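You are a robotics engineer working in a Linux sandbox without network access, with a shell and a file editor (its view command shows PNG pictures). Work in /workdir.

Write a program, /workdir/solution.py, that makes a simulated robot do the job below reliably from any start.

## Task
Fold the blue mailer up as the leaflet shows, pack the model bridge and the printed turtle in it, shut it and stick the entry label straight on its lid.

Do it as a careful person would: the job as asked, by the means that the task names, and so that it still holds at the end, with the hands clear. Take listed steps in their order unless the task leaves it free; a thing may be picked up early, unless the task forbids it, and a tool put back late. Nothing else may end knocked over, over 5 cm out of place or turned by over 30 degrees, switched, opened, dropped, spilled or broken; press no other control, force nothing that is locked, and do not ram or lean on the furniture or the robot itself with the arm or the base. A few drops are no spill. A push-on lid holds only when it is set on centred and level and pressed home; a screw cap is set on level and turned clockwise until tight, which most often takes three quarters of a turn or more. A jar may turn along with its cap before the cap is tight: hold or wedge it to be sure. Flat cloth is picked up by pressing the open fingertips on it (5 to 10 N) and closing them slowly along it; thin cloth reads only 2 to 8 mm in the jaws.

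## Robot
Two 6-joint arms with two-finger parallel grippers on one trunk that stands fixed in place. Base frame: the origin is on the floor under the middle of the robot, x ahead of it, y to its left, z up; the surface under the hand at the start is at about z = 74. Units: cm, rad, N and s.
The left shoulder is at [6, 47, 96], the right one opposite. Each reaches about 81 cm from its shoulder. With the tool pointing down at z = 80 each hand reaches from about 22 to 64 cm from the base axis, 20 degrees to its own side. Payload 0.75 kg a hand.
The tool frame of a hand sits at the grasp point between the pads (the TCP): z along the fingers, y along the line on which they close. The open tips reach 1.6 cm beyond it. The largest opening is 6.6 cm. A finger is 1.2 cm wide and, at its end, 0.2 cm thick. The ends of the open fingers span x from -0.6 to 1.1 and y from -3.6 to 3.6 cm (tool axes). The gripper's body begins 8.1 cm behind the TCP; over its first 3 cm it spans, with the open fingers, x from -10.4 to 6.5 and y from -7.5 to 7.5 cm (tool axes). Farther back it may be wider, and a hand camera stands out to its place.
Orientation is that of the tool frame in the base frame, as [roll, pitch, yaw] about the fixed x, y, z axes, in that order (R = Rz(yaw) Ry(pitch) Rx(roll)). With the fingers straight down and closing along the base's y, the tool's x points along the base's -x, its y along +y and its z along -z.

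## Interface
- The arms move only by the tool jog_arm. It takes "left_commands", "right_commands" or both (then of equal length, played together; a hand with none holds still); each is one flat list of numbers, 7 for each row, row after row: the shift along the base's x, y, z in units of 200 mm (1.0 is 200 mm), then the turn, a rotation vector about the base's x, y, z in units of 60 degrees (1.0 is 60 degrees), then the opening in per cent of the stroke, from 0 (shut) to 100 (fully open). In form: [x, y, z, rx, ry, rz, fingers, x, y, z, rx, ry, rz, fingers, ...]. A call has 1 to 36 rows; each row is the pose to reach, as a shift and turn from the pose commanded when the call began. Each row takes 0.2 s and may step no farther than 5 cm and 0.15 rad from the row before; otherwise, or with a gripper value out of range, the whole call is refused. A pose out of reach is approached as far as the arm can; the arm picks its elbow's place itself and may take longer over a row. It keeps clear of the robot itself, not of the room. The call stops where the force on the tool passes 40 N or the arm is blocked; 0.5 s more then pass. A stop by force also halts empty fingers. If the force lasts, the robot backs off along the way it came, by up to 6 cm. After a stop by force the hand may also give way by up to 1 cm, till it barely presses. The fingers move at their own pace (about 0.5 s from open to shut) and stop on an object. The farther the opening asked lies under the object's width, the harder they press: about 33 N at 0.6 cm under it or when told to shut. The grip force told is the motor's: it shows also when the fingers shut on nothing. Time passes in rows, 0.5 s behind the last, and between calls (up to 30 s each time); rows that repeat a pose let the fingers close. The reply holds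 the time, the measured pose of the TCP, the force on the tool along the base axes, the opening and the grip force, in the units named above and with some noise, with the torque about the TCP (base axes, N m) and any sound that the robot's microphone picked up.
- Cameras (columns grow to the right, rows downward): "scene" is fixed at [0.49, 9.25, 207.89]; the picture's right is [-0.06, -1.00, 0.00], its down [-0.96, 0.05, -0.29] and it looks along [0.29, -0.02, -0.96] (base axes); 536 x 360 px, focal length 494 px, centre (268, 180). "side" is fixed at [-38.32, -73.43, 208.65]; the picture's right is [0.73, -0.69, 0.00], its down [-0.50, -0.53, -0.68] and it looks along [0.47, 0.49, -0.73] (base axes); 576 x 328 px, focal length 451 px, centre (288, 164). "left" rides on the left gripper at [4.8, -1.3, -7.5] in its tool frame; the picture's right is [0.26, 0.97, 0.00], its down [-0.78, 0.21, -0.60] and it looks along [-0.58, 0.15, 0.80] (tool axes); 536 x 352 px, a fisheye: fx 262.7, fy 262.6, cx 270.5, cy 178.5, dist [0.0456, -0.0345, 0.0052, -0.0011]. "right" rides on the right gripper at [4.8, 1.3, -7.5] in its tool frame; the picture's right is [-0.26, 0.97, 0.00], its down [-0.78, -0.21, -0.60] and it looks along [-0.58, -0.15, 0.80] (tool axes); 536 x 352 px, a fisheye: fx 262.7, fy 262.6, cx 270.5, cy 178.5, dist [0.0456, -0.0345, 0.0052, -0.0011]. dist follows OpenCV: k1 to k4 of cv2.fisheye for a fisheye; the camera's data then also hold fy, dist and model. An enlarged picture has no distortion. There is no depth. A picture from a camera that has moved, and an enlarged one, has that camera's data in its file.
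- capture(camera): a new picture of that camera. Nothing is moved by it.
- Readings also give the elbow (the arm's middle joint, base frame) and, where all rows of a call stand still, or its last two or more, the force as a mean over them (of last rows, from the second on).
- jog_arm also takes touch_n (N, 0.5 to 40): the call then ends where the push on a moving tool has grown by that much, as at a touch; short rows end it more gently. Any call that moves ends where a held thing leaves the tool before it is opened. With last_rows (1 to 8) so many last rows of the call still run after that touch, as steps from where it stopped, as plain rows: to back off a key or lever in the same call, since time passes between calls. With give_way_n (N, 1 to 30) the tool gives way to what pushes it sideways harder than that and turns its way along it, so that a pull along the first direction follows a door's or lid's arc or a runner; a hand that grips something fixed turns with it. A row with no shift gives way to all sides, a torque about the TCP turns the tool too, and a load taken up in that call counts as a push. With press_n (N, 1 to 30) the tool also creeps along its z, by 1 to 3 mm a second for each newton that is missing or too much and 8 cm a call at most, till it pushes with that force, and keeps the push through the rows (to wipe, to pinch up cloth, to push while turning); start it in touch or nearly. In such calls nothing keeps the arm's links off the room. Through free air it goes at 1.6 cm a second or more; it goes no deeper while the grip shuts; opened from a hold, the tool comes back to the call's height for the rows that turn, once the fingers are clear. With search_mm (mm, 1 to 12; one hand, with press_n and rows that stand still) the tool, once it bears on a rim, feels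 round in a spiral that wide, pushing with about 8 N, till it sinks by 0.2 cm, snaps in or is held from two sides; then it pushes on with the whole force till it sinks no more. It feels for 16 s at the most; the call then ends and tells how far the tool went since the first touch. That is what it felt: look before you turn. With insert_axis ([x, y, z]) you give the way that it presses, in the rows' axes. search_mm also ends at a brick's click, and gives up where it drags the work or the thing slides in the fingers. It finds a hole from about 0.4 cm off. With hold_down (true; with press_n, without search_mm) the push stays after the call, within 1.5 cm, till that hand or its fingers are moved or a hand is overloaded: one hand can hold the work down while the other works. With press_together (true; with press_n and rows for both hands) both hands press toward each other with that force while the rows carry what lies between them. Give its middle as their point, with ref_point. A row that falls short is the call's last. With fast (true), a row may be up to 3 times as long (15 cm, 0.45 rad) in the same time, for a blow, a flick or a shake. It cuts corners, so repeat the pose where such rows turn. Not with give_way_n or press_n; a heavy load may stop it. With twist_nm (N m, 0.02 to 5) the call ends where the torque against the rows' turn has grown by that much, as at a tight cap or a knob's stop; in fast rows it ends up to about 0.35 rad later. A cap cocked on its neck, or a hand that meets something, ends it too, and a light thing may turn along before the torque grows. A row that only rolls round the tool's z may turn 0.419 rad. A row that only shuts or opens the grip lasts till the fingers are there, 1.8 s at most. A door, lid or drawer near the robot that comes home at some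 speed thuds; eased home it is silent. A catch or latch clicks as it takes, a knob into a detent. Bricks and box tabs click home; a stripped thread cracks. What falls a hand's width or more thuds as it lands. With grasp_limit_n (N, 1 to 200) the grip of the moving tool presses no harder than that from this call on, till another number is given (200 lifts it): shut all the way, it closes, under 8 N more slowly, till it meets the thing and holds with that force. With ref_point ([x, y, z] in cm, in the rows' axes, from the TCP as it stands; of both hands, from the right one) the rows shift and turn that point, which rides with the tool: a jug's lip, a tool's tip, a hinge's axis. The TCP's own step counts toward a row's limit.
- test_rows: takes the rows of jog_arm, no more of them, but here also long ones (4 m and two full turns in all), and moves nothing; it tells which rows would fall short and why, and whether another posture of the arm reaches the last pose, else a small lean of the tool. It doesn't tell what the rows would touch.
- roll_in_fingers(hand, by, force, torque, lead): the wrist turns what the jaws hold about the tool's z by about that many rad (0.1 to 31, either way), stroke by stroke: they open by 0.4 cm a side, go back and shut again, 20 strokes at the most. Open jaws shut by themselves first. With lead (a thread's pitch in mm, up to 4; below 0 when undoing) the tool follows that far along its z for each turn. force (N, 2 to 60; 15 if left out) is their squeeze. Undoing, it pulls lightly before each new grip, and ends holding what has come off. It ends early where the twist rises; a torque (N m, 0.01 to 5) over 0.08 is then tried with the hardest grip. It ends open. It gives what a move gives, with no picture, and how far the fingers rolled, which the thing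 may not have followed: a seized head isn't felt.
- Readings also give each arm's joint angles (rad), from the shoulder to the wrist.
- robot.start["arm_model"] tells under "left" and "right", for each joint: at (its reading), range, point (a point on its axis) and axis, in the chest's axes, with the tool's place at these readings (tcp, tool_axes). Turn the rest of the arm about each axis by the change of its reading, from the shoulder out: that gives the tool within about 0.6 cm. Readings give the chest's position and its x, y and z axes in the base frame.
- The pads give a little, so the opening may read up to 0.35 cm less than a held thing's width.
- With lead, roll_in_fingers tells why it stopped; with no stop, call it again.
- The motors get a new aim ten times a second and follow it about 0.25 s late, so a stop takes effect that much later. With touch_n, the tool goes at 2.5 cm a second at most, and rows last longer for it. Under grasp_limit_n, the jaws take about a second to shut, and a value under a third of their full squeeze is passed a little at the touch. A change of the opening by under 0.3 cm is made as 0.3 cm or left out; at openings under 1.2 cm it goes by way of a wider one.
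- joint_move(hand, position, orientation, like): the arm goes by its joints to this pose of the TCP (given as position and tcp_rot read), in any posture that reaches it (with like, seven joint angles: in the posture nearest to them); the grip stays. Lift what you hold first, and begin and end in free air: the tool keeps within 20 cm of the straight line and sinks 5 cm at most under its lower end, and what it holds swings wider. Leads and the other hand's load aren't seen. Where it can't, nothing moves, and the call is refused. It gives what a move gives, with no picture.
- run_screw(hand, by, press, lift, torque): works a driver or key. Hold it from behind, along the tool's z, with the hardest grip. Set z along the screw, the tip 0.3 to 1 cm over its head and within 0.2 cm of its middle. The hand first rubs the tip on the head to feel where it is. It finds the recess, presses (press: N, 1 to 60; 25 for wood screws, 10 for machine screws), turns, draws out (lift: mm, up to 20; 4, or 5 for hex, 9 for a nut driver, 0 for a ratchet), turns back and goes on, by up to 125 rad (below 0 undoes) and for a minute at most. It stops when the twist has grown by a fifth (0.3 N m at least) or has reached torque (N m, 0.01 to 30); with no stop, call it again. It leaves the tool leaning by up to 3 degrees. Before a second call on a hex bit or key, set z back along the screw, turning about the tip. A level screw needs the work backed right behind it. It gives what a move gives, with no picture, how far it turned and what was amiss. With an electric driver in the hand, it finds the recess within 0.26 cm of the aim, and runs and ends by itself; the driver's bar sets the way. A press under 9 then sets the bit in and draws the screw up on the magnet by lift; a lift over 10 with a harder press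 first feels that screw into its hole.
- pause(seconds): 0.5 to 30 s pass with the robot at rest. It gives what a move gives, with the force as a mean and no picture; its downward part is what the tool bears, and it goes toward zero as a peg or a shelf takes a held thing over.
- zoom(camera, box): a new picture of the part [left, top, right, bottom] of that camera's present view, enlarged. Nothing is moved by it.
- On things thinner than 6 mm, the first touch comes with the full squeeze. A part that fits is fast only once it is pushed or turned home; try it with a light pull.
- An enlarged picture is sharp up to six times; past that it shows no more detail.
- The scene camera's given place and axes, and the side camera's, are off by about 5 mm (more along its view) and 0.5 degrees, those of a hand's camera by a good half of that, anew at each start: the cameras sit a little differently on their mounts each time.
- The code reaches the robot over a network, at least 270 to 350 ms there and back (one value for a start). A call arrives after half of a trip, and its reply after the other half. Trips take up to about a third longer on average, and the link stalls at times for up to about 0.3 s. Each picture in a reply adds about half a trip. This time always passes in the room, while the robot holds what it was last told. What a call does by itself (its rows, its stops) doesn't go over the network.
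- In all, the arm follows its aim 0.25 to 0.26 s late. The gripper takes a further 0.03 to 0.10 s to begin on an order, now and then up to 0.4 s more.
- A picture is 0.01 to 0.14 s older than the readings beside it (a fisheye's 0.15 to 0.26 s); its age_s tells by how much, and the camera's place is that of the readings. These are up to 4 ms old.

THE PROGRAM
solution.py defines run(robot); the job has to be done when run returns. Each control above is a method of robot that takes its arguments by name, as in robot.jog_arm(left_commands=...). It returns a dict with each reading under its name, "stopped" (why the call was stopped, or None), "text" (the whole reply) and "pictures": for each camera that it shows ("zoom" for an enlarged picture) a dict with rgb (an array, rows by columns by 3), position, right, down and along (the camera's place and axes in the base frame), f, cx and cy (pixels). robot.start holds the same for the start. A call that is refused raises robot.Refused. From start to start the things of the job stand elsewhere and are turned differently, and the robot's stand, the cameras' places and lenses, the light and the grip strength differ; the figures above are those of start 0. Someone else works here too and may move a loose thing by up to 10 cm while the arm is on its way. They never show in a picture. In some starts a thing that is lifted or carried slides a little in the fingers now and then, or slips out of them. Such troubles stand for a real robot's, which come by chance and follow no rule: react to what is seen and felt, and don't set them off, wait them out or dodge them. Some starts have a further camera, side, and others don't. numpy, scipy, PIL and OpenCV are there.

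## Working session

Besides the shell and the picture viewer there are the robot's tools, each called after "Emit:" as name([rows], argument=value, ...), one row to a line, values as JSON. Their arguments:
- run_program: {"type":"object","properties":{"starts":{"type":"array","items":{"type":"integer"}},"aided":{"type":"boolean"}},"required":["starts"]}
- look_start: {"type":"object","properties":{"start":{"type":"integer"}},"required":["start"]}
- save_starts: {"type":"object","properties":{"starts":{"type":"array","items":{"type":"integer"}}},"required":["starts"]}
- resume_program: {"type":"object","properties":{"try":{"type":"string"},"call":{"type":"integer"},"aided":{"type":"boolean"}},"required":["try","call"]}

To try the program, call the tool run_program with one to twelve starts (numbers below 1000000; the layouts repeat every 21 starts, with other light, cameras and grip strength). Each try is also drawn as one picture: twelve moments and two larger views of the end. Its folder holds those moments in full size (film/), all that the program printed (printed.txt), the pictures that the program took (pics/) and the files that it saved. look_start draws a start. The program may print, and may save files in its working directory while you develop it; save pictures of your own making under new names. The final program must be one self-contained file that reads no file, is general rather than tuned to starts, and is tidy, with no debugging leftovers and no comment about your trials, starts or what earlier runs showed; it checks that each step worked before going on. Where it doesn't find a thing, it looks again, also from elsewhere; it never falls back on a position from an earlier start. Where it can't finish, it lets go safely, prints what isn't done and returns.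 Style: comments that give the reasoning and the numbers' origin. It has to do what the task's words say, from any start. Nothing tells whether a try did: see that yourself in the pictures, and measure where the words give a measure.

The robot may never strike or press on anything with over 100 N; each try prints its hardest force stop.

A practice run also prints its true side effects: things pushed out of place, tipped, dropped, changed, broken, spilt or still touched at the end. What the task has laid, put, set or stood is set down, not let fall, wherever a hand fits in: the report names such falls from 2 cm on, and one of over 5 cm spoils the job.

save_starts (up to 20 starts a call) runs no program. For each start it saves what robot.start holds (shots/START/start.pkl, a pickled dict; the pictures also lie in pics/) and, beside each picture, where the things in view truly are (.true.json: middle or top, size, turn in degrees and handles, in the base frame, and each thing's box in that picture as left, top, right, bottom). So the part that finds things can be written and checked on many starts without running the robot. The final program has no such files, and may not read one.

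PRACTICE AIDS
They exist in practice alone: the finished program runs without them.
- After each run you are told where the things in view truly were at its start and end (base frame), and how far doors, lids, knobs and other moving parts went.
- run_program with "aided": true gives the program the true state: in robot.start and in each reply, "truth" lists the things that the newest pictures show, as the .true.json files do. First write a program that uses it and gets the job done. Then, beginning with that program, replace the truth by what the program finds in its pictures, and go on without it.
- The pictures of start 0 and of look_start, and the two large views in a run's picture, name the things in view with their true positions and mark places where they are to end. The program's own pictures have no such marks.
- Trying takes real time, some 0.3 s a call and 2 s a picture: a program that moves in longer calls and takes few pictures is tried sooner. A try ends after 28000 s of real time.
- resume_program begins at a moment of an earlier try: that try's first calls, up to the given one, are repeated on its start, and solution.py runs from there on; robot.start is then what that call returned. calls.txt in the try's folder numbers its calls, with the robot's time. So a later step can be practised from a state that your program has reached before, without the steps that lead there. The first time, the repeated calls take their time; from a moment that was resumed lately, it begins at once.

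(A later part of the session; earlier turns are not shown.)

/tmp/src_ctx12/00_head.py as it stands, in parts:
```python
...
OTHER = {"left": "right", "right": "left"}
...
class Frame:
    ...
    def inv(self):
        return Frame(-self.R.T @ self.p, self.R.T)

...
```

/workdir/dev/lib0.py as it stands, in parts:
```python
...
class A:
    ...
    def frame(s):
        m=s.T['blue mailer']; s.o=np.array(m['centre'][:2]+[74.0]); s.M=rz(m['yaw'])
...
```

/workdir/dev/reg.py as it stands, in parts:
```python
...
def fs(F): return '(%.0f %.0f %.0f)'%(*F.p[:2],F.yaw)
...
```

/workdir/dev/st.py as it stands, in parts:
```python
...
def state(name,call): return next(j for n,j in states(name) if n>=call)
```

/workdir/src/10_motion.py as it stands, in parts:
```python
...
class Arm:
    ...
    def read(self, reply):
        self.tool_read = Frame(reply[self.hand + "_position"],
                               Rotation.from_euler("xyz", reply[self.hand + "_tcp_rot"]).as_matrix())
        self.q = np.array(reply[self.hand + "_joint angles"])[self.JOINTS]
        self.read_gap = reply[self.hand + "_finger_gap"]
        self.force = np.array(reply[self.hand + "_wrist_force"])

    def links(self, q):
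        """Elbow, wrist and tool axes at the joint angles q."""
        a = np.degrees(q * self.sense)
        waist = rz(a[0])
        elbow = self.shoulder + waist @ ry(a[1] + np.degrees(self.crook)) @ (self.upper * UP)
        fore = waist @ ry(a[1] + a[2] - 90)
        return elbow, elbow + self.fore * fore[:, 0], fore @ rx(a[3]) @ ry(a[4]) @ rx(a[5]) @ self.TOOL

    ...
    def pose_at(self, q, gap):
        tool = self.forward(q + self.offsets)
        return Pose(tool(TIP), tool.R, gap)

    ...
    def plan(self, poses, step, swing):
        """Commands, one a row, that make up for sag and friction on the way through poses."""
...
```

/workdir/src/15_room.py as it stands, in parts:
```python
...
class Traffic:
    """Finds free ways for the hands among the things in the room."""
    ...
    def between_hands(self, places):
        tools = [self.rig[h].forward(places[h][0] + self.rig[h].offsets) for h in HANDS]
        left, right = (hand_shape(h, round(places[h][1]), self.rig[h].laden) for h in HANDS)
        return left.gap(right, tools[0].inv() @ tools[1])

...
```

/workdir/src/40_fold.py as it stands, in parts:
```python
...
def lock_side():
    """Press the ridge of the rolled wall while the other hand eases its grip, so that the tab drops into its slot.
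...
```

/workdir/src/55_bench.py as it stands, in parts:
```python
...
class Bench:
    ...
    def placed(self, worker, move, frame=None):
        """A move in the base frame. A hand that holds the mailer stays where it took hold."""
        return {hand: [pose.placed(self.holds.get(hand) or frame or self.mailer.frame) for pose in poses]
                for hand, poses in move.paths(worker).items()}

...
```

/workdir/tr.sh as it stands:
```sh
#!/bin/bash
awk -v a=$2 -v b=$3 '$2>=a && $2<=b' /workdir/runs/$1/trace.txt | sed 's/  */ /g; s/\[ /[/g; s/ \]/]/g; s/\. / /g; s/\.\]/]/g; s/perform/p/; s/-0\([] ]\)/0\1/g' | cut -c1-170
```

```bash
cd /workdir && cat dev/dev.py | head -150; ls runs/100_start26; tail -22 runs/100_start26/log.txt | cut -c1-250
```

```text
import pickle, base64, zlib, time, traceback, sys
np.set_printoptions(suppress=True,precision=1,linewidth=200)
DRY=globals().get('DRY',False)
LOG=sys.stdout if DRY else open('log.txt','w',buffering=1)
TRACE=open('trace.txt','w',buffering=1)
def log(*a): print(*a,file=LOG); print(*a,file=TRACE)
def ab(n): return 'lid' if n=='lid' else ''.join(w[0] for w in n.split())
class Counter:
    def __init__(s,robot,n=0): s._r=robot; s.n=n; s.T={}; s.fresh={}; s.clock=0; s.pics=[]
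    def __getattr__(s,k):
        f=getattr(s._r,k)
        if k in('start','Refused') or not callable(f): return f
        def g(**kw):
            s.n+=1; r=f(**kw); s.clock=r.get('clock',s.clock)
            if k=='jog_arm':
                s.fresh={}; t=' '.join(l for l in r['text'].split('\n') if not l.startswith(("left_", "right_", "chest", "clock", "left joints", "right joints", "stops so"))).strip()
                if t and not DRY: log('  !!',s.n,t[:130].replace('the force on the tool passed its limit','FORCE').split('(the readings')[0])
            else:
                for t in r.get('truth',[]): s.T[t['name']]=s.fresh[t['name']]=t
            return r
        return g
class _P(pickle.Pickler):
    def persistent_id(s,o):
        if isinstance(o,Counter): return 'robot'
        if isinstance(o,type) and globals().get(o.__name__) is o and o.__module__==Counter.__module__: return o.__name__
def mark(name,robot,obj):
    with open('state_%s.pkl'%name,'wb') as f: f.write(b'%d\n'%robot.n); _P(f).dump(obj)
def restore(robot):
    import io
    f=io.BytesIO(zlib.decompress(base64.b64decode(RESUME))); robot.n=int(f.readline())
    u=pickle.Unpickler(f); u.persistent_load=lambda k: robot if k=='robot' else globals()[k]
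    return u.load()
Arm.doubt=.3; Bench.label_side=None
def fs(F): return '(%.1f %.1f %.0f)'%(*F.p[:2],F.yaw)
def wrapm(cls,name,after):
    old=getattr(cls,name)
    def f(s,*a,**k):
        r=old(s,*a,**k); after(s,r,*a,**k); return r
    setattr(cls,name,f)
LOOKLOG=[]
def spy(job):
    R=job.robot; G=globals(); fit=G['fit_mailer']; last={}
    def on_view(s,v,*a): v.call=R.n; v.arms={h:(s.rig[h].q.copy(),s.rig[h].read_gap) for h in HANDS}
    wrapm(Bench,'view',on_view)
    def fit2(views,m,loose,doubts):
        t=time.process_time(); r=m if DRY else fit(views,m,loose,doubts); last.update(t=time.process_time()-t,loose=loose,doubts=doubts,ag=agreement(views[0],r))
        fr=lambda m:((*m.frame.p[:2],m.frame.yaw),m.folds)
        if not DRY:
            with open('looks.pkl','ab') as f: pickle.dump(dict(views=[(v.name,v.call,v.arms) for v in views],guess=fr(m),fit=fr(r),loose=loose,doubts=doubts,truth=dict(R.fresh),K=getattr(job,'K',None) and (job.K.p,job.K.R),cal=({h:(job.rig[h].offsets,job.rig[h].mount) for h in HANDS},job.rig.scene_mount)),f)
        return r
    G['fit_mailer']=fit2
    def on_look(s,r,expected=None,*a,**k):
        m=R.fresh.get('blue mailer'); M=s.mailer; txt=''; bad=last['ag']<.8
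        if m:
            T=on_table(*m['centre'][:2],m['yaw'])
            if not hasattr(s,'K'): s.K=M.frame@T.inv()
            e=(s.K@T).inv()@M.frame; txt='e(%.1f %.1f %.0f)'%(*e.p[:2],e.yaw)+(' TILT %d'%m['tilt'] if m['tilt']>1 else ''); bad|=np.abs(e.p).max()>.35 or abs(e.yaw)>2 or m['tilt']>1
        for n in PANELS:
            t=R.fresh.get('blue mailer '+n,{}).get('now'); a=M.folds[n]; off=t is not None and abs(t-a)>(25 if 'wing' in n and a<50 else 14); bad|=off
            if n in (expected or()) or off: txt+=' %s=%.0f'%(ab(n),a)+('' if t is None else '/%.0f'%t)+'*'*int(off)
        line='  %s %d %s a%.2f %s'%('L' if expected else 'l',R.n,fs(M.frame),last['ag'],txt)
        log(line) if expected or bad else print(line,file=TRACE)
    wrapm(Bench,'look',on_look)
    wrapm(Bench,'drag',lambda s,r,g: log('  drag',R.n,fs(g),'got',fs(s.mailer.frame)))
    wrapm(Bench,'slide',lambda s,r,h,g: log('  slide',R.n,fs(g),'got',fs(s.mailer.frame)))
    wrapm(Bench,'carry',lambda s,r,t,p,**k: log('  carried',R.n,t.name,fs(s.toys[t.name]) if t.name in s.toys else 'box'))
    li=G['label_in']
    def li2(v,f): r=li(v,f); log('  label_in',R.n,r and fs(r)); return r
    G['label_in']=li2
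    def on_move(s,ok,paths,**k):
        F=job.mailer.frame if job.mailer else Frame()
        print('    m',R.n,sys._getframe(2).f_code.co_name,' | '.join('%s %s e%s F%s g%.1f'%(h[0],F.inv()(s[h].target.p),F.R.T@(s[h].pose.p-s[h].target.p),np.round(F.R.T@s[h].force).astype(int),s[h].read_gap) for h in HANDS if h in paths or s[h].push.any()),file=TRACE)
    wrapm(Rig,'move',on_move)
    def keep(*a,**k):
        if DRY: return
        import io
        j=copy.copy(job); j.mailer=job.mailer and Mailer(job.mailer.frame,job.mailer.folds); f=io.BytesIO(); f.write(b'%d\n'%R.n); _P(f).dump(j)
        with open('states.pkl','ab') as g: pickle.dump((R.n,getattr(job,'step',0),zlib.compress(f.getvalue())),g)
    wrapm(Rig,'move',keep); wrapm(Bench,'look',keep)
    G['print']=lambda *a,file=None,**k: __import__('builtins').print(*a,file=file,**k) if file else log('  P',R.n,*a)

def snap(job,name,point,size,tag):
    cam=job.cameras[name]
    if name in HANDS: cam.q=job.rig[name].q
    cam.place(); v=job.view(name,np.asarray(point,float),size); cv2.imwrite('v%s.png'%tag,np.uint8(v.rgb[...,::-1]))
def steps(robot,job,stop=99):
    t0=time.time()
    for i,(name,step) in enumerate(job.steps()):
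        if RESUME and i<=int(FROM.split('_')[0]) or i>stop: continue
        job.step=i
        try: step()
        except Exception as e:
            log('FAIL',i,name,robot.n,repr(e),' < '.join('%s:%d'%(f.name,f.lineno) for f in traceback.extract_tb(e.__traceback__)[:0:-1] if f.name not in('f','until','<lambda>'))); return False
        mark(i,robot,job); log('== %d: call %d, %.0f s sim, %.0f real'%(i,robot.n,robot.clock,time.time()-t0))
    return True
def begin(robot):
    if not RESUME and not DRY: pickle.dump(robot.start,open('start.pkl','wb'))
    robot=Counter(robot); job=restore(robot) if RESUME else Job(robot); spy(job); return robot,job
def truth(job,tag,side='left',pic=True):
    R=job.robot; R.fresh.clear(); p=job.mailer.frame((SIDE[side]*8,0,3))
    snap(job,'scene',p,14,tag)
    log('  T',R.n,tag,' '.join('%s=%.0f'%(ab(n[12:]),t['now']) for n,t in R.fresh.items() if 'now' in t and OTHER[side] not in n and ab(n[12:]) not in('llw','rlw','lid','tf')),'tilt',R.fresh.get('blue mailer',{}).get('tilt'))
def where(job,tag,size=24,names=('lid','tuck flap','front wall')):
    R=job.robot; R.fresh.clear(); snap(job,'scene',job.mailer.frame((0,0,5)),size,tag); m=R.fresh['blue mailer']; T=job.mailer.frame.inv()@job.K@on_table(*m['centre'][:2],m['yaw'])
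    log('  W',R.n,tag,fs(T),'tilt',m['tilt'],' '.join('%s=%.0f'%(ab(n),R.fresh.get('blue mailer '+n,{}).get('now',-99)) for n in names))
@functools.lru_cache(None)
def _sdf():
    chart, flat = Chart((-30, -20), (30, 35), 40), Mailer(Frame()); mask = chart.drawn(flat.slabs.values())
    return chart,(cv2.distanceTransform(1 - mask, cv2.DIST_L2, 0) - cv2.distanceTransform(mask, cv2.DIST_L2, 0)) / chart.scale
def tiperr(v,F):
    chart,beyond=_sdf(); px,out=v.card_edges(); eye=v.eye; d=lambda px: sample(beyond, chart.cells(F.inv()(v.points(px, TABLE_Z + CARD))))
    g=np.linalg.norm(v.points(px + out, TABLE_Z) - v.points(px, TABLE_Z), axis=1); k=(np.abs(d(px))<1.5)&(g<.5)&(d(px+out)-d(px)>.6*g); px,g=px[k],g[k]
    def f(x): v.eye=nudged(eye,x*[1,1,1,.05,.05,.05]); return np.r_[np.arctan((d(px)/g+.45)/2)*2,x]
    x=least_squares(f,np.zeros(6),lambda x:approx_fprime(x,f,.01)).x; m1=np.median(np.abs(f(x))); tip=v.tool(TIP)
    return 'n%d m%.2f true-believed %s rot %s'%(len(px),m1,np.round(F.R.T@(v.eye(eye.inv()(tip))-tip),2).tolist(),np.degrees(F.R.T@to_rotvec(v.eye.R@eye.R.T)))
calls.txt
film
film.png
log.txt
looks.pkl
pics
printed.txt
solution.py
start.pkl
state_0.pkl
state_1.pkl
state_2.pkl
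state_3.pkl
state_4.pkl
states.pkl
trace.txt
== 3: call 262, 568 s sim, 784 real
  slide 277 (29.0 21.0 -105) got (29.2 21.2 -105)
  l 282 (29.1 21.2 -105) a0.97 e(0.1 0.1 0) rbe=-0/-43*
  L 288 (29.3 21.4 -102) a0.98 e(0.1 0.1 -0) rbe=15/15
  l 294 (28.8 20.6 -108) a0.98 e(0.1 0.2 0) lid=-67/-53*
  slide 294 (29.0 21.0 -105) got (28.8 20.6 -108)
  slide 300 (29.0 21.0 -105) got (29.0 21.0 -106)
  L 311 (29.0 20.9 -106) a0.98 e(0.2 0.2 0) rbe=102/100
  slide 317 (34.0 16.5 -85) got (34.0 16.7 -85)
  L 327 (34.0 16.7 -85) a0.98 e(0.1 0.1 0) rfe=86/86
== 4: call 327, 721 s sim, 1038 real
  L 339 (34.0 16.5 -85) a0.98 e(0.2 0.2 0) riw=25/16
  slide 345 (33.0 13.5 -90) got (32.8 13.6 -90)
  L 356 (32.8 13.7 -90) a0.97 e(-0.0 0.3 0) row=43
  slide 362 (34.0 10.5 -115) got (34.0 10.3 -115)
  l 367 (34.0 10.5 -115) a0.97 e(-0.1 0.4 -0)
  !! 369 stopped in row 21 (right hand): the held thing left the tool; the commanded pose is now the measured one
  !! 381 heard: click
  !! 392 stopped in row 4 (right hand): FORCE at 46 N 
  P 392 Once more: a hand was stopped on its way.
  !! 394 stopped in row 3 (right hand): FORCE at 49 N 
FAIL 5 fold and lock the right side wall 394 Trouble('a hand was stopped on its way') travel:1716 < park:1727 < stand_back:1777 < side_wall:2004
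```

```bash
cd /workdir && ./tr.sh 100_start26 367 394; echo; ./tr.sh 100_start17 240 268; echo; ./tr.sh 100_start28 364 388
```

```text
 l 367 (34.0 10.5 -115) a0.97 e(-0.1 0.4 -0)
 m 368 f l [-2.3 -4.5 3.4] e[0 -0.1 0] F[0 -2 19] g0.2 | r [9.6 0 9] e[-0.1 0.1 0.1] F[9 0 0] g5.0
 !! 369 stopped in row 21 (right hand): the held thing left the tool; the commanded pose is now the measured one
 m 370 f r [7.8 0.7 1.1] e[0.1 -0.1 -0.3] F[-3 0 4] g2.5
 m 371 f r [8.5 0.7 0.8] e[0.1 -0.1 -0.4] F[-13 -1 -4] g0.9
 m 372 f r [8.5 1.7 3] e[0.1 -0.1 -0.2] F[-5 1 0] g0.9
 m 373 f l [-2.3 -4.5 8.4] e[0 -0.3 -0.2] F[0 0 -5] g4.0
 m 374 f l [-8.5 1.9 7.9] e[0 -0.1 -0.2] F[-1 -7 0] g4.0
 m 375 f l [-8.5 1.9 2.4] e[0.2 -0.2 -0.3] F[1 4 2] g0.3
 m 376 f l [-8.5 1.5 1.5] e[0.2 0.3 0.4] F[1 2 15] g0.3
 m 377 f l [-8.5 1.5 1.5] e[0.2 -0.2 -0.3] F[1 3 1] g4.0
 m 378 f l [-8.5 1.5 8] e[0.1 0 0] F[0 1 -4] g4.0
 m 379 f l [9.4 -1.9 7.3] e[-0.1 0 -0.1] F[-3 -4 4] g0.0
 m 380 f l [9.4 -1.9 6.3] e[0 0.1 -0.1] F[-1 0 27] g0.0
 !! 381 heard: click
 m 381 f l [9.4 -1.9 6.3] e[-0.1 0.1 -0.2] F[1 2 24] g0.0 | r [8.5 1.7 3] e[0 0.2 0] F[1 0 -3] g1.5
 m 382 f l [9.4 -1.9 6.3] e[-0.1 0.1 -0.2] F[1 3 22] g0.0
 m 383 f l [9.4 -1.9 6.3] e[-0.2 0.2 -0.2] F[0 2 22] g0.0 | r [8.5 1.7 3] e[-0.1 0.3 0.1] F[-9 1 -1] g0.9
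 m 384 f l [9.4 -1.9 7.3] e[-0.4 -0.1 -0.7] F[2 5 -13] g0.0
 m 385 f l [1.4 -4.9 10.3] e[3 -1.7 0] F[23 12 -13] g0.0
 m 386 f r [8.5 1.7 3] e[-1.9 -2.6 2.9] F[-10 -4 5] g4.2
 m 387 f r [8.5 -0.3 9] e[-0.4 -0.6 -0.5] F[-14 -2 -8] g4.3
 !! 392 stopped in row 4 (right hand): FORCE at 46 N 
 m 392 f l [2 -8.8 13.5] e[0 0 0] F[0 -4 2] g0.0 | r [9.9 -4.1 11.5] e[0 0 0] F[7 0 0] g4.2
 P 392 Once more: a hand was stopped on its way.
 m 393 f l [2 -8.8 13.5] e[0.3 0 -0.1] F[3 -2 4] g1.4
 !! 394 stopped in row 3 (right hand): FORCE at 49 N 
 m 394 f l [3.7 -11 16.1] e[0 0 0] F[1 -1 0] g1.5 | r [12 -6.2 13.3] e[0 0 0] F[4 -1 2] g3.9

 l 241 (42.1 1.5 -90) a0.99 e(0.0 -0.1 -0)
 m 242 f l [-2.7 -4.9 3.4] e[0 0.1 0.1] F[-4 -4 22] g0.2 | r [9.6 0 9] e[-0.1 -0.2 -0.2] F[7 -5 0] g4.9
 m 243 f l [-2.7 -4.9 3.4] e[-0.1 0.2 0.1] F[-4 -3 22] g0.2 | r [7.8 0.7 1.1] e[-0.1 0 0.1] F[-3 1 4] g2.4
 m 244 f l [-2.7 -4.9 3.4] e[0 0.2 0.2] F[-4 -2 23] g0.2 | r [8.5 0.7 0.8] e[-0.1 0 0.2] F[-6 6 -4] g0.8
 m 245 f l [-2.7 -4.9 3.4] e[0 0.2 0.2] F[-3 -2 22] g0.2 | r [8.5 1.7 3] e[-0.1 -0.3 -0.1] F[5 -7 -1] g0.9
 m 246 f l [-2.7 -4.9 8.4] e[0.1 -0.2 -0.1] F[1 -1 -4] g4.0
 m 247 f l [-8.5 1.9 7.9] e[-0.1 0.1 -0.1] F[-7 -7 1] g4.0
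 m 248 f l [-8.5 1.9 2.4] e[-0.1 -0.4 -0.4] F[1 2 1] g0.3
 m 249 f l [-8.5 1.5 1.5] e[0.1 -0.2 -0.1] F[1 0 6] g0.3
 m 250 f l [-8.5 1.5 1.5] e[-0.2 -0.3 -0.5] F[-2 -3 1] g4.0
 m 251 f l [-8.5 1.5 8] e[0.1 -0.2 0] F[1 1 -4] g4.0
 m 253 f l [9.4 -1.9 7.3] e[0.1 0 -0.1] F[-5 -3 3] g0.0
 !! 254 heard: click
 m 254 f l [9.4 -1.9 6.3] e[0 -0.1 -0.2] F[1 1 26] g0.0
 m 255 f l [9.4 -1.9 6.3] e[0 -0.1 -0.2] F[3 2 22] g0.0 | r [8.5 1.7 3] e[0.1 -0.1 0] F[-5 5 0] g1.5
 m 256 f l [9.4 -1.9 6.3] e[0 -0.1 -0.3] F[0 0 27] g0.0
 m 257 f l [9.4 -1.9 6.3] e[0 -0.1 -0.3] F[0 0 27] g0.0 | r [8.5 1.7 3] e[0 0 0] F[-5 6 0] g0.9
 m 258 f l [9.4 -1.9 7.3] e[-0.3 -0.4 -1.2] F[8 4 -11] g0.0
 m 259 f l [1.4 -4.9 10.3] e[0.8 -1.8 -1.1] F[21 8 -16] g0.0
 m 260 f r [8.5 1.7 3] e[-3.7 -3 1.4] F[-9 -5 7] g4.1
 m 261 f r [8.5 -0.3 9] e[-1.3 -1.4 -0.3] F[-16 8 -6] g4.1
 !! 266 stopped in row 6 (right hand): FORCE at 44 N 
 m 266 f l [-1.8 -11.4 14.9] e[0 0 0] F[-5 -3 2] g0.0 | r [6.8 -9.7 12.4] e[0 0 0] F[6 -4 -1] g4.8
 P 266 Once more: a hand was stopped on its way.
 m 267 f l [-1.8 -11.4 14.9] e[0.2 0.1 0.3] F[-1 -1 0] g1.5

 l 366 (41.1 -0.2 -90) a0.97 e(-0.1 0.2 -1)
 m 367 f l [-9.6 0 9] e[0.2 -0.3 -0.1] F[-5 -4 1] g5.0 | r [2.6 -4.7 3.4] e[0.1 0 0.2] F[2 -2 23] g0.2
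 m 368 f l [-7.8 0.7 1.1] e[0 0 0] F[0 0 2] g2.4 | r [2.6 -4.7 3.4] e[0.1 -0.1 0.2] F[3 -2 22] g0.2
 m 369 f l [-8.5 0.7 0.8] e[0 0 0] F[8 7 -4] g0.8 | r [2.6 -4.7 3.4] e[0.1 0 0.2] F[2 -1 24] g0.2
 m 370 f l [-8.5 1.7 3] e[0.3 -0.5 -0.1] F[-1 -3 2] g1.3 | r [2.6 -4.7 3.4] e[0.1 0 0.2] F[2 -1 22] g0.2
 m 371 f r [2.6 -4.7 8.4] e[-0.1 -0.1 0.1] F[-1 1 -5] g4.0
 m 373 f r [-9.4 -1.9 7.3] e[0 0.2 0.1] F[6 -3 3] g0.0
 m 374 f r [-9.4 -1.9 6.3] e[0 0.1 -0.2] F[5 -2 30] g0.0
 !! 375 heard: click
 m 375 f l [-8.5 1.7 3] e[0.1 0 -0.1] F[3 3 1] g1.5 | r [-9.4 -1.9 6.3] e[0 0.1 -0.2] F[4 -1 28] g0.0
 m 376 f r [-9.4 -1.9 6.3] e[0 0.2 -0.2] F[-1 1 25] g0.0
 m 377 f l [-8.5 1.7 3] e[-0.2 0.2 -0.1] F[1 0 5] g0.9 | r [-9.4 -1.9 6.3] e[0.1 0 -0.3] F[1 0 25] g0.0
 m 378 f r [-9.4 -1.9 7.3] e[0.3 -0.2 -1.2] F[-8 4 -12] g0.0
 m 379 f r [-1.4 -4.9 10.3] e[-0.8 -1.5 -1.1] F[-21 8 -16] g0.0
 m 380 f l [-8.5 1.7 3] e[3.5 -2.7 0.9] F[8 -5 5] g4.1
 m 381 f l [-8.5 -0.3 9] e[1.1 -1.2 -0.5] F[14 8 -6] g4.1
 !! 386 stopped in row 6 (left hand): FORCE at 43 N 
 m 386 f l [-7.8 -7.9 12.4] e[0 0 0] F[-3 -6 1] g3.8 | r [0.7 -11 15.1] e[0 0 0] F[2 -1 2] g0.0
 P 386 Once more: a hand was stopped on its way.
 m 387 f r [0.7 -11 15.1] e[-0.2 0.1 0.3] F[-1 0 -1] g1.5
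 !! 388 stopped in row 4 (left hand): FORCE at 46 N 
 m 388 f l [-7.7 -12.3 14.2] e[0 0 0] F[-2 -5 1] g4.0 | r [1.7 -15.2 17.7] e[0 0 0] F[5 -2 1] g1.5
```

```bash
cd /workdir && for s in 14 15 23 12 16 18 19 24 10 28; do echo "## $s"; grep -nE 'heard|9\.4 +-1\.9 +(6|7)\.3\]' runs/100_start$s/trace.txt | sed 's/  */ /g; s/\[ /[/g; s/ \]/]/g; s/\. / /g; s/\.\]/]/g; s/-0\([] ]\)/0\1/g; s/^[0-9]*: //; s/\[-\?9.4 -1.9 /[/; s/ f / /; s/\[-\?8.5 1.7 3\]//; s/^m //; s/!! \([0-9]*\) heard: click/CLICK/' | awk '{printf "%s ; ", $0} END{print ""}' | sed 's/ | [lr]  e\[[^]]*\] F\[[^]]*\]//g; s/ [lr]  e\[[^]]*\] F\[[^]]*\]//g; s/ g0.0//g' ; done
```

```text
## 14
263 l [7.3] e[-0.1 0.1 -0.1] F[-5 -4 4] ; 264 l [6.3] e[0 0.1 0] F[-2 -2 26] ; CLICK ; 265 l [6.3] e[-0.2 0.1 -0.2] F[1 1 25] g1.5 ; 266 l [6.3] e[-0.2 0.1 -0.3] F[2 5 22] ; 267 l [6.3] e[-0.2 0.1 -0.3] F[2 4 24] g0.9 ; 268 l [7.3] e[-0.4 -0.3 -1.1] F[4 6 -13] ; 
## 15

## 23
274 l [7.3] e[-0.1 0.1 0] F[-4 -2 4] ; CLICK ; 275 l [6.3] e[-0.1 0 -0.1] F[-2 -1 28] ; 276 l [6.3] e[-0.1 0 -0.3] F[1 2 24] g1.4 ; 277 l [6.3] e[0.1 0 -0.1] F[1 1 25] ; 278 l [6.3] e[0.1 0 -0.1] F[1 1 25] g0.9 ; 279 l [7.3] e[0 0 -0.2] F[6 3 -6] ; 331 r [7.3] e[0 -0.1 -0.3] F[7 -4 4] ; CLICK ; 332 r [6.3] e[0 0.1 -0.2] F[2 -1 30] ; 333 g1.5 | r [6.3] e[0 0.1 -0.2] F[1 -1 29] ; 334 r [6.3] e[0.1 0 -0.3] F[2 -1 28] ; 335 g0.9 | r [6.3] e[0.1 0 -0.3] F[2 -1 30] ; 336 r [7.3] e[0 0 0.1] F[-8 3 -6] ; 
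## 12
248 l [7.3] e[-0.1 0.1 0] F[-6 -3 3] ; CLICK ; 249 l [6.3] e[0 0 -0.2] F[0 1 23] ; 250 l [6.3] e[-0.1 0 -0.4] F[1 0 26] g1.5 ; 251 l [6.3] e[0 0 -0.4] F[1 0 25] ; 252 l [6.3] e[0 0 -0.4] F[0 0 26] g0.9 ; 253 l [7.3] e[-0.1 0 -0.1] F[6 2 -6] ; 305 r [7.3] e[-0.1 0 -0.1] F[6 -3 3] ; CLICK ; 306 r [6.3] e[0.1 0.2 -0.2] F[-6 3 26] ; 307 g1.5 | r [6.3] e[0.1 0.2 -0.2] F[-3 2 26] ; 308 r [6.3] e[0.1 0.2 -0.2] F[-2 2 29] ; 309 g0.9 | r [6.3] e[0.1 0.2 -0.2] F[-1 1 30] ; 310 r [7.3] e[0 0 -0.2] F[-9 3 -5] ; 
## 16
240 l [7.3] e[-0.1 -0.1 0] F[-6 -2 3] ; CLICK ; 241 l [6.3] e[-0.1 0.1 -0.1] F[-1 0 27] ; 242 l [6.3] e[-0.1 0.1 -0.1] F[0 0 28] g1.5 ; 243 l [6.3] e[-0.1 0.1 -0.2] F[2 1 25] ; 244 l [6.3] e[-0.1 0.1 -0.2] F[3 2 25] g0.9 ; 245 l [7.3] e[-0.1 0 0] F[6 4 -6] ; 297 r [7.3] e[0 -0.2 -0.1] F[7 -4 2] ; CLICK ; 298 r [6.3] e[0.2 0.1 -0.3] F[3 -2 30] ; 299 g1.5 | r [6.3] e[0.2 0.1 -0.4] F[1 1 27] ; 300 r [6.3] e[0.2 0.1 -0.5] F[3 -1 29] ; 301 g0.9 | r [6.3] e[0.2 0.1 -0.4] F[2 -3 29] ; 302 r [7.3] e[0.3 0 -1.4] F[-10 4 -13] ; 
## 18
272 l [7.3] e[-0.1 -0.3 -0.2] F[-4 -3 4] ; CLICK ; 273 l [6.3] e[0 -0.3 -0.2] F[-3 -2 29] ; 274 l [6.3] e[0 -0.3 -0.2] F[-1 -2 29] g1.5 ; 275 l [6.3] e[0.2 -0.3 -0.2] F[-1 -2 28] ; 276 l [6.3] e[0.2 -0.2 -0.2] F[-1 -1 29] g0.9 ; 277 l [7.3] e[0.1 -0.2 0] F[5 3 -6] ; 329 r [7.3] e[0 -0.1 0] F[6 -3 3] ; CLICK ; 330 r [6.3] e[0 0 -0.2] F[2 0 27] ; 331 g1.5 | r [6.3] e[0 0 -0.2] F[1 -1 28] ; 332 r [6.3] e[-0.1 0 -0.1] F[3 0 27] ; 333 g0.9 | r [6.3] e[-0.1 0 -0.1] F[3 -2 27] ; 334 r [7.3] e[-0.2 0 -0.1] F[-8 2 -5] ; 
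## 19
261 l [7.3] e[-0.1 0.1 0] F[-7 -4 2] ; CLICK ; 262 l [6.3] e[-0.1 -0.1 -0.3] F[2 1 25] ; 263 l [6.3] e[-0.1 -0.1 -0.3] F[-1 1 26] g1.5 ; 264 l [6.3] e[-0.1 0 -0.3] F[-1 0 27] ; 265 l [6.3] e[-0.1 0 -0.3] F[-1 -1 28] g0.9 ; 266 l [7.3] e[0 0 0.1] F[7 4 -6] ; 316 r [7.3] e[0 -0.1 -0.1] F[7 -3 4] ; CLICK ; 317 r [6.3] e[0 0.1 -0.2] F[5 -3 34] ; 318 g1.5 | r [6.3] e[0 0.1 -0.1] F[1 -1 30] ; 319 r [6.3] e[0 0.1 -0.1] F[1 0 30] ; 320 g0.9 | r [6.3] e[0 0.1 -0.2] F[2 0 29] ; 321 r [7.3] e[-0.1 -0.1 0] F[-6 3 -6] ; 
## 24
263 l [7.3] e[0.1 0 0.1] F[-3 -4 2] g0.1 ; CLICK ; 264 l [6.3] e[0 0 0] F[-3 -1 29] ; 265 l [6.3] e[0 0 -0.1] F[-1 -2 28] g1.5 ; 266 l [6.3] e[0.2 0 0] F[1 2 26] ; 267 l [6.3] e[0.1 -0.1 -0.1] F[1 1 27] g0.9 ; 268 l [7.3] e[0.1 0.1 0] F[3 4 -6] g0.1 ; 326 r [7.3] e[0.3 -0.1 -0.5] F[7 -3 4] ; 327 r [6.3] e[0 0.2 0] F[0 1 26] ; CLICK ; 328 g1.5 | r [6.3] e[0.1 0.2 -0.3] F[0 0 28] ; 329 r [6.3] e[0.1 0.2 -0.2] F[0 0 29] ; 330 g0.9 | r [6.3] e[0.1 0.2 -0.2] F[0 1 29] ; 331 r [7.3] e[-0.2 -0.1 0] F[-9 4 -6] ; 
## 10
285 l [7.3] e[-0.3 -0.1 -0.2] F[-7 -3 3] ; CLICK ; 286 l [6.3] e[-0.1 0.1 -0.3] F[-2 0 26] ; 287 l [6.3] e[-0.1 0.1 -0.3] F[-2 -1 26] g1.5 ; 288 l [6.3] e[0.1 0.1 -0.3] F[1 1 25] ; 289 l [6.3] e[0 0.2 -0.3] F[0 -1 27] g0.9 ; 290 l [7.3] e[-0.3 -0.2 -1.3] F[9 4 -12] ; 357 r [7.3] e[0.1 -0.3 -0.2] F[7 -3 4] ; 358 r [6.3] e[0.1 -0.1 -0.5] F[0 0 28] ; 359 g1.5 | r [6.3] e[0.1 -0.1 -0.5] F[1 0 28] ; 360 r [6.3] e[0.1 0 -0.5] F[0 0 29] ; 361 g1.0 | r [6.3] e[0.1 0 -0.4] F[0 0 29] ; 362 r [7.3] e[0 -0.1 -0.4] F[-8 3 -7] ; 
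## 28
312 l [7.3] e[0 0.2 0] F[-7 -1 3] ; CLICK ; 313 l [6.3] e[-0.1 0.2 -0.1] F[4 2 26] ; 314 l [6.3] e[-0.1 0.1 -0.2] F[3 1 33] g1.5 ; 315 l [6.3] e[-0.1 0.1 -0.2] F[2 -1 35] ; 316 l [6.3] e[-0.1 0.1 -0.3] F[4 1 24] g0.9 ; 317 l [7.3] e[0 0.1 -0.1] F[9 0 -5] ; 373 r [7.3] e[0 0.2 0.1] F[6 -3 3] ; 374 r [6.3] e[0 0.1 -0.2] F[5 -2 30] ; CLICK ; 375 g1.5 | r [6.3] e[0 0.1 -0.2] F[4 -1 28] ; 376 r [6.3] e[0 0.2 -0.2] F[-1 1 25] ; 377 g0.9 | r [6.3] e[0.1 0 -0.3] F[1 0 25] ; 378 r [7.3] e[0.3 -0.2 -1.2] F[-8 4 -12] ; 
```

```bash
cd /workdir && ./tr.sh 100_start16 302 306; echo; ./tr.sh 100_start10 290 294; echo; ./tr.sh 100_start15 270 293; echo; grep -E '^  (L|l|P|!!|slide)' runs/100_start10/log.txt | awk '$2>=295 && $2<=415' | cut -c1-150
```

```text
 m 302 f r [-9.4 -1.9 7.3] e[0.3 0 -1.4] F[-10 4 -13] g0.0
 !! 303 stopped in row 5 (right hand): FORCE at 40 N 
 m 303 f r [-4.1 -4.7 6.9] e[0 0 0] F[6 -3 3] g0.0
 m 304 f l [-8.5 1.7 3] e[1.7 -1.7 -0.3] F[8 -2 5] g4.1
 m 305 f l [-8.5 -0.3 9] e[-0.6 0 -0.6] F[5 5 -3] g4.0

 m 290 f l [9.4 -1.9 7.3] e[-0.3 -0.2 -1.3] F[9 4 -12] g0.0
 !! 291 stopped in row 5 (left hand): FORCE at 40 N 
 m 291 f l [2.9 -6.1 8.4] e[0 0 0] F[-5 -1 2] g0.0
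 m 292 f r [8.5 1.7 3] e[-3 -3 0.2] F[-12 -4 5] g4.1
 m 293 f r [8.5 -0.3 9] e[0.1 0.1 -0.6] F[-7 6 -4] g4.0

 m 270 f l [-2.4 -4.9 3.4] e[0 0.2 0.2] F[-2 -2 19] g0.2 | r [9.6 0 9] e[0 -0.2 -0.2] F[7 -4 1] g5.0
 m 271 f l [-2.4 -4.9 3.4] e[0 0.3 0.2] F[0 -1 18] g0.2 | r [7.8 0.7 1.1] e[0 0.1 0] F[3 -1 3] g2.5
 m 272 f l [-2.4 -4.9 3.4] e[0 0.3 0.2] F[0 0 20] g0.2 | r [8.5 0.7 0.8] e[-0.1 0.1 0] F[-11 5 0] g0.8
 m 273 f l [-2.4 -4.9 3.4] e[0 0.3 0.1] F[0 0 20] g0.2 | r [8.5 1.7 3] e[-0.1 -0.1 0] F[6 -6 1] g0.9
 m 274 f l [-2.4 -4.9 8.4] e[0 0.2 0] F[1 1 -5] g4.0
 m 275 f l [-8.5 1.9 7.9] e[0 0.1 0] F[-6 -6 0] g4.0
 m 276 f l [-8.5 1.9 2.4] e[0 -0.1 0] F[1 0 2] g0.3
 m 277 f l [-8.5 1.5 1.5] e[0 -0.1 0.2] F[0 0 9] g0.3
 m 278 f l [-8.5 1.5 1.5] e[0 -0.2 -0.1] F[1 2 1] g4.0
 m 279 f l [-8.5 1.5 8] e[0 0 0] F[0 2 -5] g4.0
 !! 280 left hand out of reach, approached as far as the arm can: row 9 (row 9: the arm would meet the other arm; short by 0.4 cm and 0.12
 m 280 f l [-7 0.4 8.4] e[0 0 0] F[7 5 -2] g3.1
 P 280 Once more: the left arm cannot take its hand to [36 0 81].
 m 281 f r [8.4 1.8 3.1] e[0 0 0] F[7 -5 2] g2.4
 m 282 f l [-44.6 -13.5 22] e[0.3 0 0.5] F[-1 4 -1] g1.0 | r [55.1 -5.8 22] e[0.1 -0.2 -0.1] F[-1 4 1] g2.4
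 m 286 f l [-33.1 -1.2 25] e[0 0 0.1] F[-4 -4 -2] g6.6
 m 288 f l [-12.1 5 25] e[0 -0.1 0.1] F[-10 -7 -3] g6.6
 m 290 f r [36.2 -10.8 25] e[0 0 0] F[2 -5 -2] g6.6
 m 292 f l [-49.2 -8.1 22] e[0.1 -0.1 0] F[1 4 2] g0.0 | r [17.6 0.8 25] e[-0.1 0 -0.2] F[-2 4 3] g6.6

  L 296 (40.3 0.9 -107) a0.79 e(0.2 2.0 4) TILT 40 bw=76/88 lid=-96/-61* row=93/90 rwt=82/90 riw=103/89
  l 304 (41.6 1.1 -110) a0.77 e(-0.5 3.7 3) TILT 38 fw=61/90* lid=-116/-60*
  l 307 (40.7 1.6 -117) a0.77 e(-0.5 2.8 -0) TILT 45 fw=73/90* lid=-115/-60*
  l 311 (39.9 1.6 -118) a0.83 e(-0.1 2.7 1) TILT 40 fw=73/90* lid=-107/-60* lfe=68/86* lbe=67/91*
  l 316 (39.9 1.1 -118) a0.94 e(-0.0 0.4 -2) TILT 4 lid=-75/-57* lbe=67/90*
  l 320 (39.9 1.0 -119) a0.96 e(0.0 0.4 -2) TILT 4 lfe=103/86*
  L 327 (39.8 0.9 -119) a0.96 e(-0.1 0.4 -2) TILT 4 liw=20/-1*
  l 333 (39.8 1.5 -90) a0.97 e(-0.0 0.4 -2) TILT 4
  slide 333 (40.0 1.5 -90) got (39.8 1.5 -90)
  l 338 (39.6 1.5 -89) a0.94 e(-0.0 0.3 -1) TILT 4 lfe=104/86* liw=25/-1*
  L 344 (39.9 1.4 -90) a0.95 e(0.1 0.3 -1) TILT 4 lfe=108/86* low=49
  l 349 (40.0 1.3 -90) a0.93 e(0.1 0.3 -1) TILT 4 lfe=113/86*
  !! 351 stopped in row 18 (left hand): FORCE at 40 N 
  L 368 (39.7 -1.0 -91) a0.98 e(0.1 0.0 0) bw=90/89 lfe=113/86* lbe=114/92* low=22/12 lwt=83/92 liw=7/2
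  l 373 (39.8 -0.9 -92) a0.98 e(-0.0 0.1 -1) lfe=113/86* lbe=114/92*
  l 377 (39.6 -0.7 -92) a0.98 e(-0.1 0.1 -0) lfe=113/86* lbe=114/92*
  l 381 (39.6 -0.7 -92) a0.97 e(-0.1 0.1 -0) lfe=113/86* liw=-17/2*
  L 387 (39.6 -0.7 -92) a0.98 e(-0.1 0.1 -0) lfe=113/86* low=16 lwt=110/92* liw=-23/2*
  l 392 (39.6 -0.7 -92) a0.97 e(-0.1 0.1 -0) lfe=113/86* lwt=125/92* liw=-37/2*
  L 398 (39.6 -0.7 -91) a0.98 e(-0.1 0.1 -0) lfe=113/86* low=16 lwt=129/92* liw=-43/2*
  l 403 (39.6 -0.7 -92) a0.97 e(-0.1 0.1 -0) lfe=113/86* lwt=125/92* liw=-37/2*
  L 409 (39.6 -0.7 -91) a0.98 e(-0.1 0.1 0) lfe=113/86* low=15 lwt=126/92* liw=-39/2*
  P 409 Once more: the left side wall does not stay up.
  l 413 (40.3 -0.7 -90) a0.99 e(0.0 0.0 -1) lwt=121/92* liw=-35/2*
```

```bash
cd /workdir && cat dev/st.py; cat dev/reg.py; ./tr.sh 100_start15 269 269; grep -E '^ *280' runs/100_start15/calls.txt | cut -c1-400; sed -n 1,75p src/50_place.py
```

```text
import io,zlib,pickle
def states(name):
    f=open('/workdir/runs/%s/states.pkl'%name,'rb')
    while 1:
        try: n,i,b=pickle.load(f)
        except EOFError: return
        g=io.BytesIO(zlib.decompress(b)); g.readline(); u=pickle.Unpickler(g); u.persistent_load=lambda k: None if k=='robot' else globals()[k]
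        yield n,u.load()
def state(name,call): return next(j for n,j in states(name) if n>=call)
import glob,pickle,sys,time
exec(''.join(open(f).read() for f in sorted(glob.glob('/workdir/src/*.py'))))
np.set_printoptions(suppress=True,precision=1,linewidth=200)
LAY=pickle.load(open('/workdir/dev/lay.pkl','rb'))
def W(**k):
    names={''.join(w[0] for w in n.split()):n for n in PANELS}; names['lid']='lid'
    return {names[a]:v for a,v in k.items()}
def bench(k):
    class R: start=pickle.load(open(f'/workdir/shots/{k}/start.pkl','rb'))
    b=Job(R); l=LAY[k]; b.table=ConvexHull(l['table']); b.leaflet=l['leaflet']; b.search=lambda *a:on_table(*l['label'])@Frame((0,0,7.5)); b.look_at_label(None); b.mailer=Mailer(on_table(36,3,-90)); return b
BW=W(bw=88,lid=-52,lbe=-45,rbe=-45,fw=15); WL={**BW,**W(fw=88)}; BOX=W(bw=90,fw=90,lbe=90,rbe=90,lfe=90,rfe=90,row=90,rwt=90,riw=90,low=90,lwt=90,liw=90,lid=-55)
def stages():
    g=grip_front_wall(); S={'wing':('left',lift_wing(),{}),'back':('left',raise_back_wall(),{}),'wingR':('right',lift_wing(),{}),'backR':('right',raise_back_wall(),{})}
    for h in HANDS:
        c=h[0].upper(); S['front'+c]=(h,raise_front_wall(),BW)
        for n,f in(('be',fold_back_ear),('fe',fold_front_ear),('lift',lift_side),('raise',raise_side)): S[n+c]=(h,g+f(),WL)
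        S['roll'+c]=(h,g+roll_side()+lock_side()+press_ridge(),WL); S['w'+c]=(h,g+fold_wing(-55),BOX)
    S['tuck']=('right',g+crease_tuck(-57),BOX); S['shut']=('right',hold_rim()+shut_lid(-55),BOX)
    return S
def why(b,worker,moves,F,top=6):
    out={}
    for i,m in enumerate(moves):
        for h,ps in m.paths(worker).items():
            for j,p in enumerate(ps):
                T=p.placed(F).tool; a=b.rig[h]; q,sp=a.inverse(T); st=np.minimum(q-a.range[:,0],a.range[:,1]-q); pts=T(hand_shape(h,round(p.gap)).points)
                c={'reach':sp-.7,'j%d'%st.argmin():10*(st.min()-.06),'sing':10*(q[4]-.1)}
                c['cmd']=leeway(a,p.placed(F))
                for n,part in zip(('plat','leaf','feed','label'),b.room.parts): c[n]=SH(part).distance(pts)-.4
                for n,v in c.items():
                    k=('W' if h==worker else 'H')+n
                    if v<out.get(k,(9,))[0]: out[k]=(v,i,j)
    return ' '.join('%s%.1f@%d.%d'%(k,*v) for k,v in sorted(out.items(),key=lambda kv:kv[1])[:top] if v[0]<2.2)
_S={}
def SH(p):
    k=p.tobytes()
    if k not in _S: _S[k]=Shape([p])
    return _S[k]
def fs(F): return '(%.0f %.0f %.0f)'%(*F.p[:2],F.yaw)
def report(name,spec,ks,verbose=True):
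    st=Stage(*spec); o=[]
    for k in ks:
        b=B(k); F=best_place(b,[st]); m=margin(b,[st],F); o.append(m)
        if verbose and m<2: print('  ',name,k,fs(F),'%.1f'%m,why(b,*spec[:2],F),flush=True)
    if not verbose: print(name,np.minimum(o,2.2),flush=True)
B=functools.lru_cache(None)(bench)
if __name__=='__main__':
    ks=[int(a) for a in sys.argv[1:] if a.isdigit()] or range(21); ns=[a for a in sys.argv[1:] if not a.isdigit()]
    for n,spec in stages().items():
        if not ns or n in ns: report(n,spec,ks)
def variant(fn,*pairs):
    import inspect
    s=''.join(open(f).read() for f in sorted(glob.glob('/workdir/src/4*.py'))); i=s.index('def %s('%fn); s=s[i:s.index('\n\n\n',i)]
    for a,b in zip(pairs[::2],pairs[1::2]):
        assert a in s,a; s=s.replace(a,b)
    G=dict(globals()); exec(s,G); return G[fn]
def selfgap(moves,worker='right'):
    last={}; out=(9,); low=(9,)
    for i,m in enumerate(moves):
        P=m.paths(worker); n=max(map(len,P.values()))
        for j in range(n):
            for h,ps in P.items(): last[h]=ps[min(j*len(ps)//n,len(ps)-1)]
            if len(last)==2:
                l,r=(last[h] for h in HANDS); out=min(out,(hand_shape('left',round(l.gap)).gap(hand_shape('right',round(r.gap)),l.tool.inv()@r.tool),i,j))
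            for h,p in last.items(): low=min(low,(min(p.tool(q)[:,2].min() for q in hand_shape(h,round(p.gap)).parts[:4]),i,j))
    return 'hh%.1f@%d.%d tab%.1f@%d.%d'%(*(out+(0,0))[:3],*(low+(0,0))[:3])
 l 269 (37.0 4.5 -94) a0.98 e(0.1 0.1 0)
280 648.3 s jog_arm

# ---------------------------------------------------------------- where to work
# No one place suits all folds: the arms' reach, the robot's platform, the feeder and the
# leaflet each rule out some. So the mailer is moved to where the next fold has room.

class Stage:
    """Moves that are made with the mailer in one place, and the room that they and the card need."""

    def __init__(self, worker, moves, folds=None):
        poses = {hand: [pose for move in moves for pose in move.paths(worker).get(hand, [])] for hand in HANDS}
        self.tools = {hand: stacked([blend(a.tool, b.tool, share) for a, b in zip(own, own[1:] + own[-1:]) for share in (0, 0.5)])
                      for hand, own in poses.items() if own}
        bulk = {pose: pose.tool(hand_shape(hand, round(pose.gap)).points) for hand in HANDS for pose in poses[hand]}
        card = [] if folds is None else [Mailer(Frame(), folds).shape.points]
        self.points = lowest(np.vstack([*bulk.values(), *card]), 1.0)
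        self.feet = np.vstack([FLOOR, *(pose.p for pose in bulk if pose.p[2] < 1)])
        # A pose's command lies about 1 mm a newton beyond it.
        lows = {pose: np.min(np.maximum((bulk[pose] + 0.1 * pose.force) @ V, (bulk[pose] + 0.1 * pose.force) @ UP - 21)) for pose in bulk}
        self.nearest = {hand: min(poses[hand], key=lows.get) for hand in self.tools}

    def ease(self, rig, frame):
        return min(rig[hand].ease(frame @ tools)[1].min() for hand, tools in self.tools.items())

    def margins(self, bench, frame):
        """What is to spare with the mailer at `frame`, the cheapest sums first."""
        yield bench.on_table(frame(self.feet)) - 0.5
        yield self.ease(bench.rig, frame)
        yield bench.room.distance(frame(self.points)) - 0.4
        for hand, pose in self.nearest.items():
            yield leeway(bench.rig[hand], pose.placed(frame))


def lowest(points, spacing):
    """The lowest point of each column: nothing overhangs, so the others need no check."""
    points = points[np.argsort(points[:, 2])]
    return points[np.unique(np.round(points[:, :2] / spacing), axis=0, return_index=True)[1]]


def nearest(points, others):
    """How near to the others, seen from above, those of `points` come that are low enough to touch a toy."""
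    return np.linalg.norm(points[points[:, 2] < TABLE_Z + 4, None, :2] - others[:, :2], axis=2).min(initial=99)


def margin(bench, stages, frame, least=-np.inf):
    """What all the stages have to spare at `frame`; the sums stop once it is under `least`."""
    for spare in itertools.accumulate((m for stage in stages for m in stage.margins(bench, frame)), min):
        if spare < least:
            break
    return spare


def best_place(bench, stages, enough=2.2):
    """Where the stages have most room, up to `enough`, preferring places near by and square to the robot."""
    def cost(place):
        return 0.02 * abs(place[2] + 90) + 0.02 * np.linalg.norm(place[:2] - bench.mailer.frame.p[:2])

    score, best = -np.inf, None
    places = block(range(24, 57, 2), range(-21, 34, 3), range(-130, -49, 10))
    for _ in range(3):                                # a coarse grid, then twice a finer one round its best
        for place in sorted(places, key=cost):
            if enough - cost(place) <= score:
                break
            worth = min(margin(bench, stages, on_table(*place), score + cost(place)), enough) - cost(place)
            if worth > score:
                score, best = worth, place
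        places = best + block((-2, -1, 0, 1, 2), (-3, -1.5, 0, 1.5, 3), (-5, 0, 5))
    return on_table(*best)


def route(bench, goal, holder=None):
    """Frames, under 1 cm of travel apart, by which the mailer slides to `goal` clear of the room and in its holder's reach.

    The grid holds places of the flat blank's middle, about which it turns in the least room.
    """
    def place(frame):
```

```bash
cd /workdir && cat > /tmp/a1.py <<'E'
import sys; sys.argv=sys.argv[:1]
exec(open('/workdir/dev/reg.py').read().replace("__name__=='__main__'","False")); exec(open('/workdir/dev/st.py').read())
def seg(a,b,c,d):
    A=np.linspace(a,b,30);Bb=np.linspace(c,d,30); return np.linalg.norm(A[:,None]-Bb,axis=2).min()
for name,call,w in(('100_start15',279,'right'),('100_start17',251,'right'),('100_start26',378,'right')):
    j=state(name,call); rig=j.rig; h=OTHER[w]; a=rig[h]; T=Traffic(rig,[])
    poses=j.placed(w,lock_side()[0])[h]; print(name,fs(j.mailer.frame))
    e2,w2,_=rig[w].links(rig[w].goal)
    for i,(c,g,q,*_) in enumerate(a.plan(poses,2,True),1):
        e1,w1,_=a.links(q)
        if i%4==1: print(i,j.mailer.frame.inv()(a.pose_at(q,g).p),np.round(q[3:],2).tolist(),'hh %.1f'%T.between_hands({h:(q,g),w:(rig[w].goal,0)}),'wrists %.1f'%np.linalg.norm(w1-w2),'fore %.1f'%seg(e1,w1,e2,w2))
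E
OMP_NUM_THREADS=1 python3 /tmp/a1.py
```

```text
100_start15 (37 4 -94)
1 [-8.1  1.2  8.1] [-0.02, 0.94, 0.51] hh 2.0 wrists 17.5 fore 17.5
5 [-7.3  0.7  8.3] [-0.26, 0.9, 0.33] hh 2.4 wrists 15.8 fore 15.8
9 [-6.4  0.2  8.5] [-0.49, 0.87, 0.15] hh -0.6 wrists 16.0 fore 16.0
13 [-5.6 -0.4  8.7] [-0.73, 0.84, -0.03] hh 1.5 wrists 17.8 fore 17.8
17 [-4.8 -0.9  8.9] [-0.96, 0.81, -0.21] hh 2.8 wrists 20.2 fore 20.2
21 [-4.  -1.4  9.1] [-1.2, 0.78, -0.39] hh 2.6 wrists 22.7 fore 22.7
25 [-3.1 -2.   9.2] [-1.43, 0.74, -0.57] hh 3.4 wrists 24.9 fore 24.9
29 [-2.3 -2.5  9.4] [-1.67, 0.71, -0.75] hh 3.0 wrists 26.7 fore 26.7
33 [-1.5 -3.   9.6] [-1.9, 0.68, -0.93] hh 3.1 wrists 27.9 fore 27.9
37 [-0.7 -3.6  9.8] [-2.14, 0.65, -1.11] hh 3.2 wrists 28.6 fore 28.6
41 [ 0.2 -4.1 10. ] [-2.37, 0.61, -1.29] hh 3.8 wrists 28.9 fore 28.9
45 [ 1.  -4.6 10.2] [-2.61, 0.58, -1.47] hh 4.0 wrists 28.9 fore 28.9
49 [ 3.  -4.3  9.7] [-2.69, 0.55, -1.59] hh 2.5 wrists 27.3 fore 27.3
53 [ 9.4 -1.9  7.3] [-2.57, 0.47, -1.71] hh -0.0 wrists 22.2 fore 22.2
100_start17 (42 2 -90)
1 [-8.1  1.2  8.1] [-0.08, 1.07, 0.63] hh 2.0 wrists 17.4 fore 17.4
5 [-7.2  0.7  8.3] [-0.31, 1.02, 0.42] hh 2.6 wrists 16.3 fore 16.3
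9 [-6.3  0.1  8.5] [-0.55, 0.96, 0.22] hh -0.3 wrists 17.2 fore 17.1
13 [-5.5 -0.4  8.7] [-0.78, 0.91, 0.01] hh 2.0 wrists 19.4 fore 19.1
17 [-4.6 -1.   8.9] [-1.01, 0.86, -0.19] hh 2.9 wrists 22.0 fore 21.5
21 [-3.8 -1.6  9.1] [-1.25, 0.8, -0.4] hh 2.9 wrists 24.5 fore 24.1
25 [-2.9 -2.1  9.3] [-1.48, 0.75, -0.61] hh 3.6 wrists 26.6 fore 26.3
29 [-2.  -2.7  9.5] [-1.71, 0.69, -0.81] hh 3.1 wrists 28.1 fore 27.9
33 [-1.2 -3.2  9.7] [-1.95, 0.64, -1.02] hh 3.3 wrists 29.1 fore 29.0
37 [-0.3 -3.8  9.9] [-2.18, 0.59, -1.22] hh 3.5 wrists 29.6 fore 29.6
41 [ 0.5 -4.3 10.1] [-2.41, 0.53, -1.43] hh 4.2 wrists 29.7 fore 29.7
45 [ 1.4 -4.9 10.3] [-2.65, 0.48, -1.63] hh 3.3 wrists 29.4 fore 29.4
49 [ 6.2 -3.1  8.5] [-2.49, 0.42, -1.78] hh 1.2 wrists 25.3 fore 25.3
100_start26 (34 10 -115)
1 [-8.   1.2  8.1] [0.24, 0.94, 0.08] hh 3.3 wrists 21.0 fore 21.0
5 [-6.1 -0.   8.5] [0.71, 0.9, -0.16] hh 5.2 wrists 25.9 fore 25.9
9 [-4.3 -1.2  9. ] [1.19, 0.86, -0.41] hh 4.3 wrists 28.9 fore 28.9
13 [-2.4 -2.5  9.4] [1.66, 0.82, -0.65] hh 2.9 wrists 30.0 fore 30.0
17 [-0.5 -3.7  9.9] [2.14, 0.78, -0.9] hh 3.5 wrists 29.8 fore 29.8
21 [ 1.4 -4.9 10.3] [2.61, 0.74, -1.14] hh 3.3 wrists 29.4 fore 29.4
25 [ 7.8 -2.5  7.9] [2.81, 0.69, -1.2] hh 0.6 wrists 24.0 fore 24.0
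```

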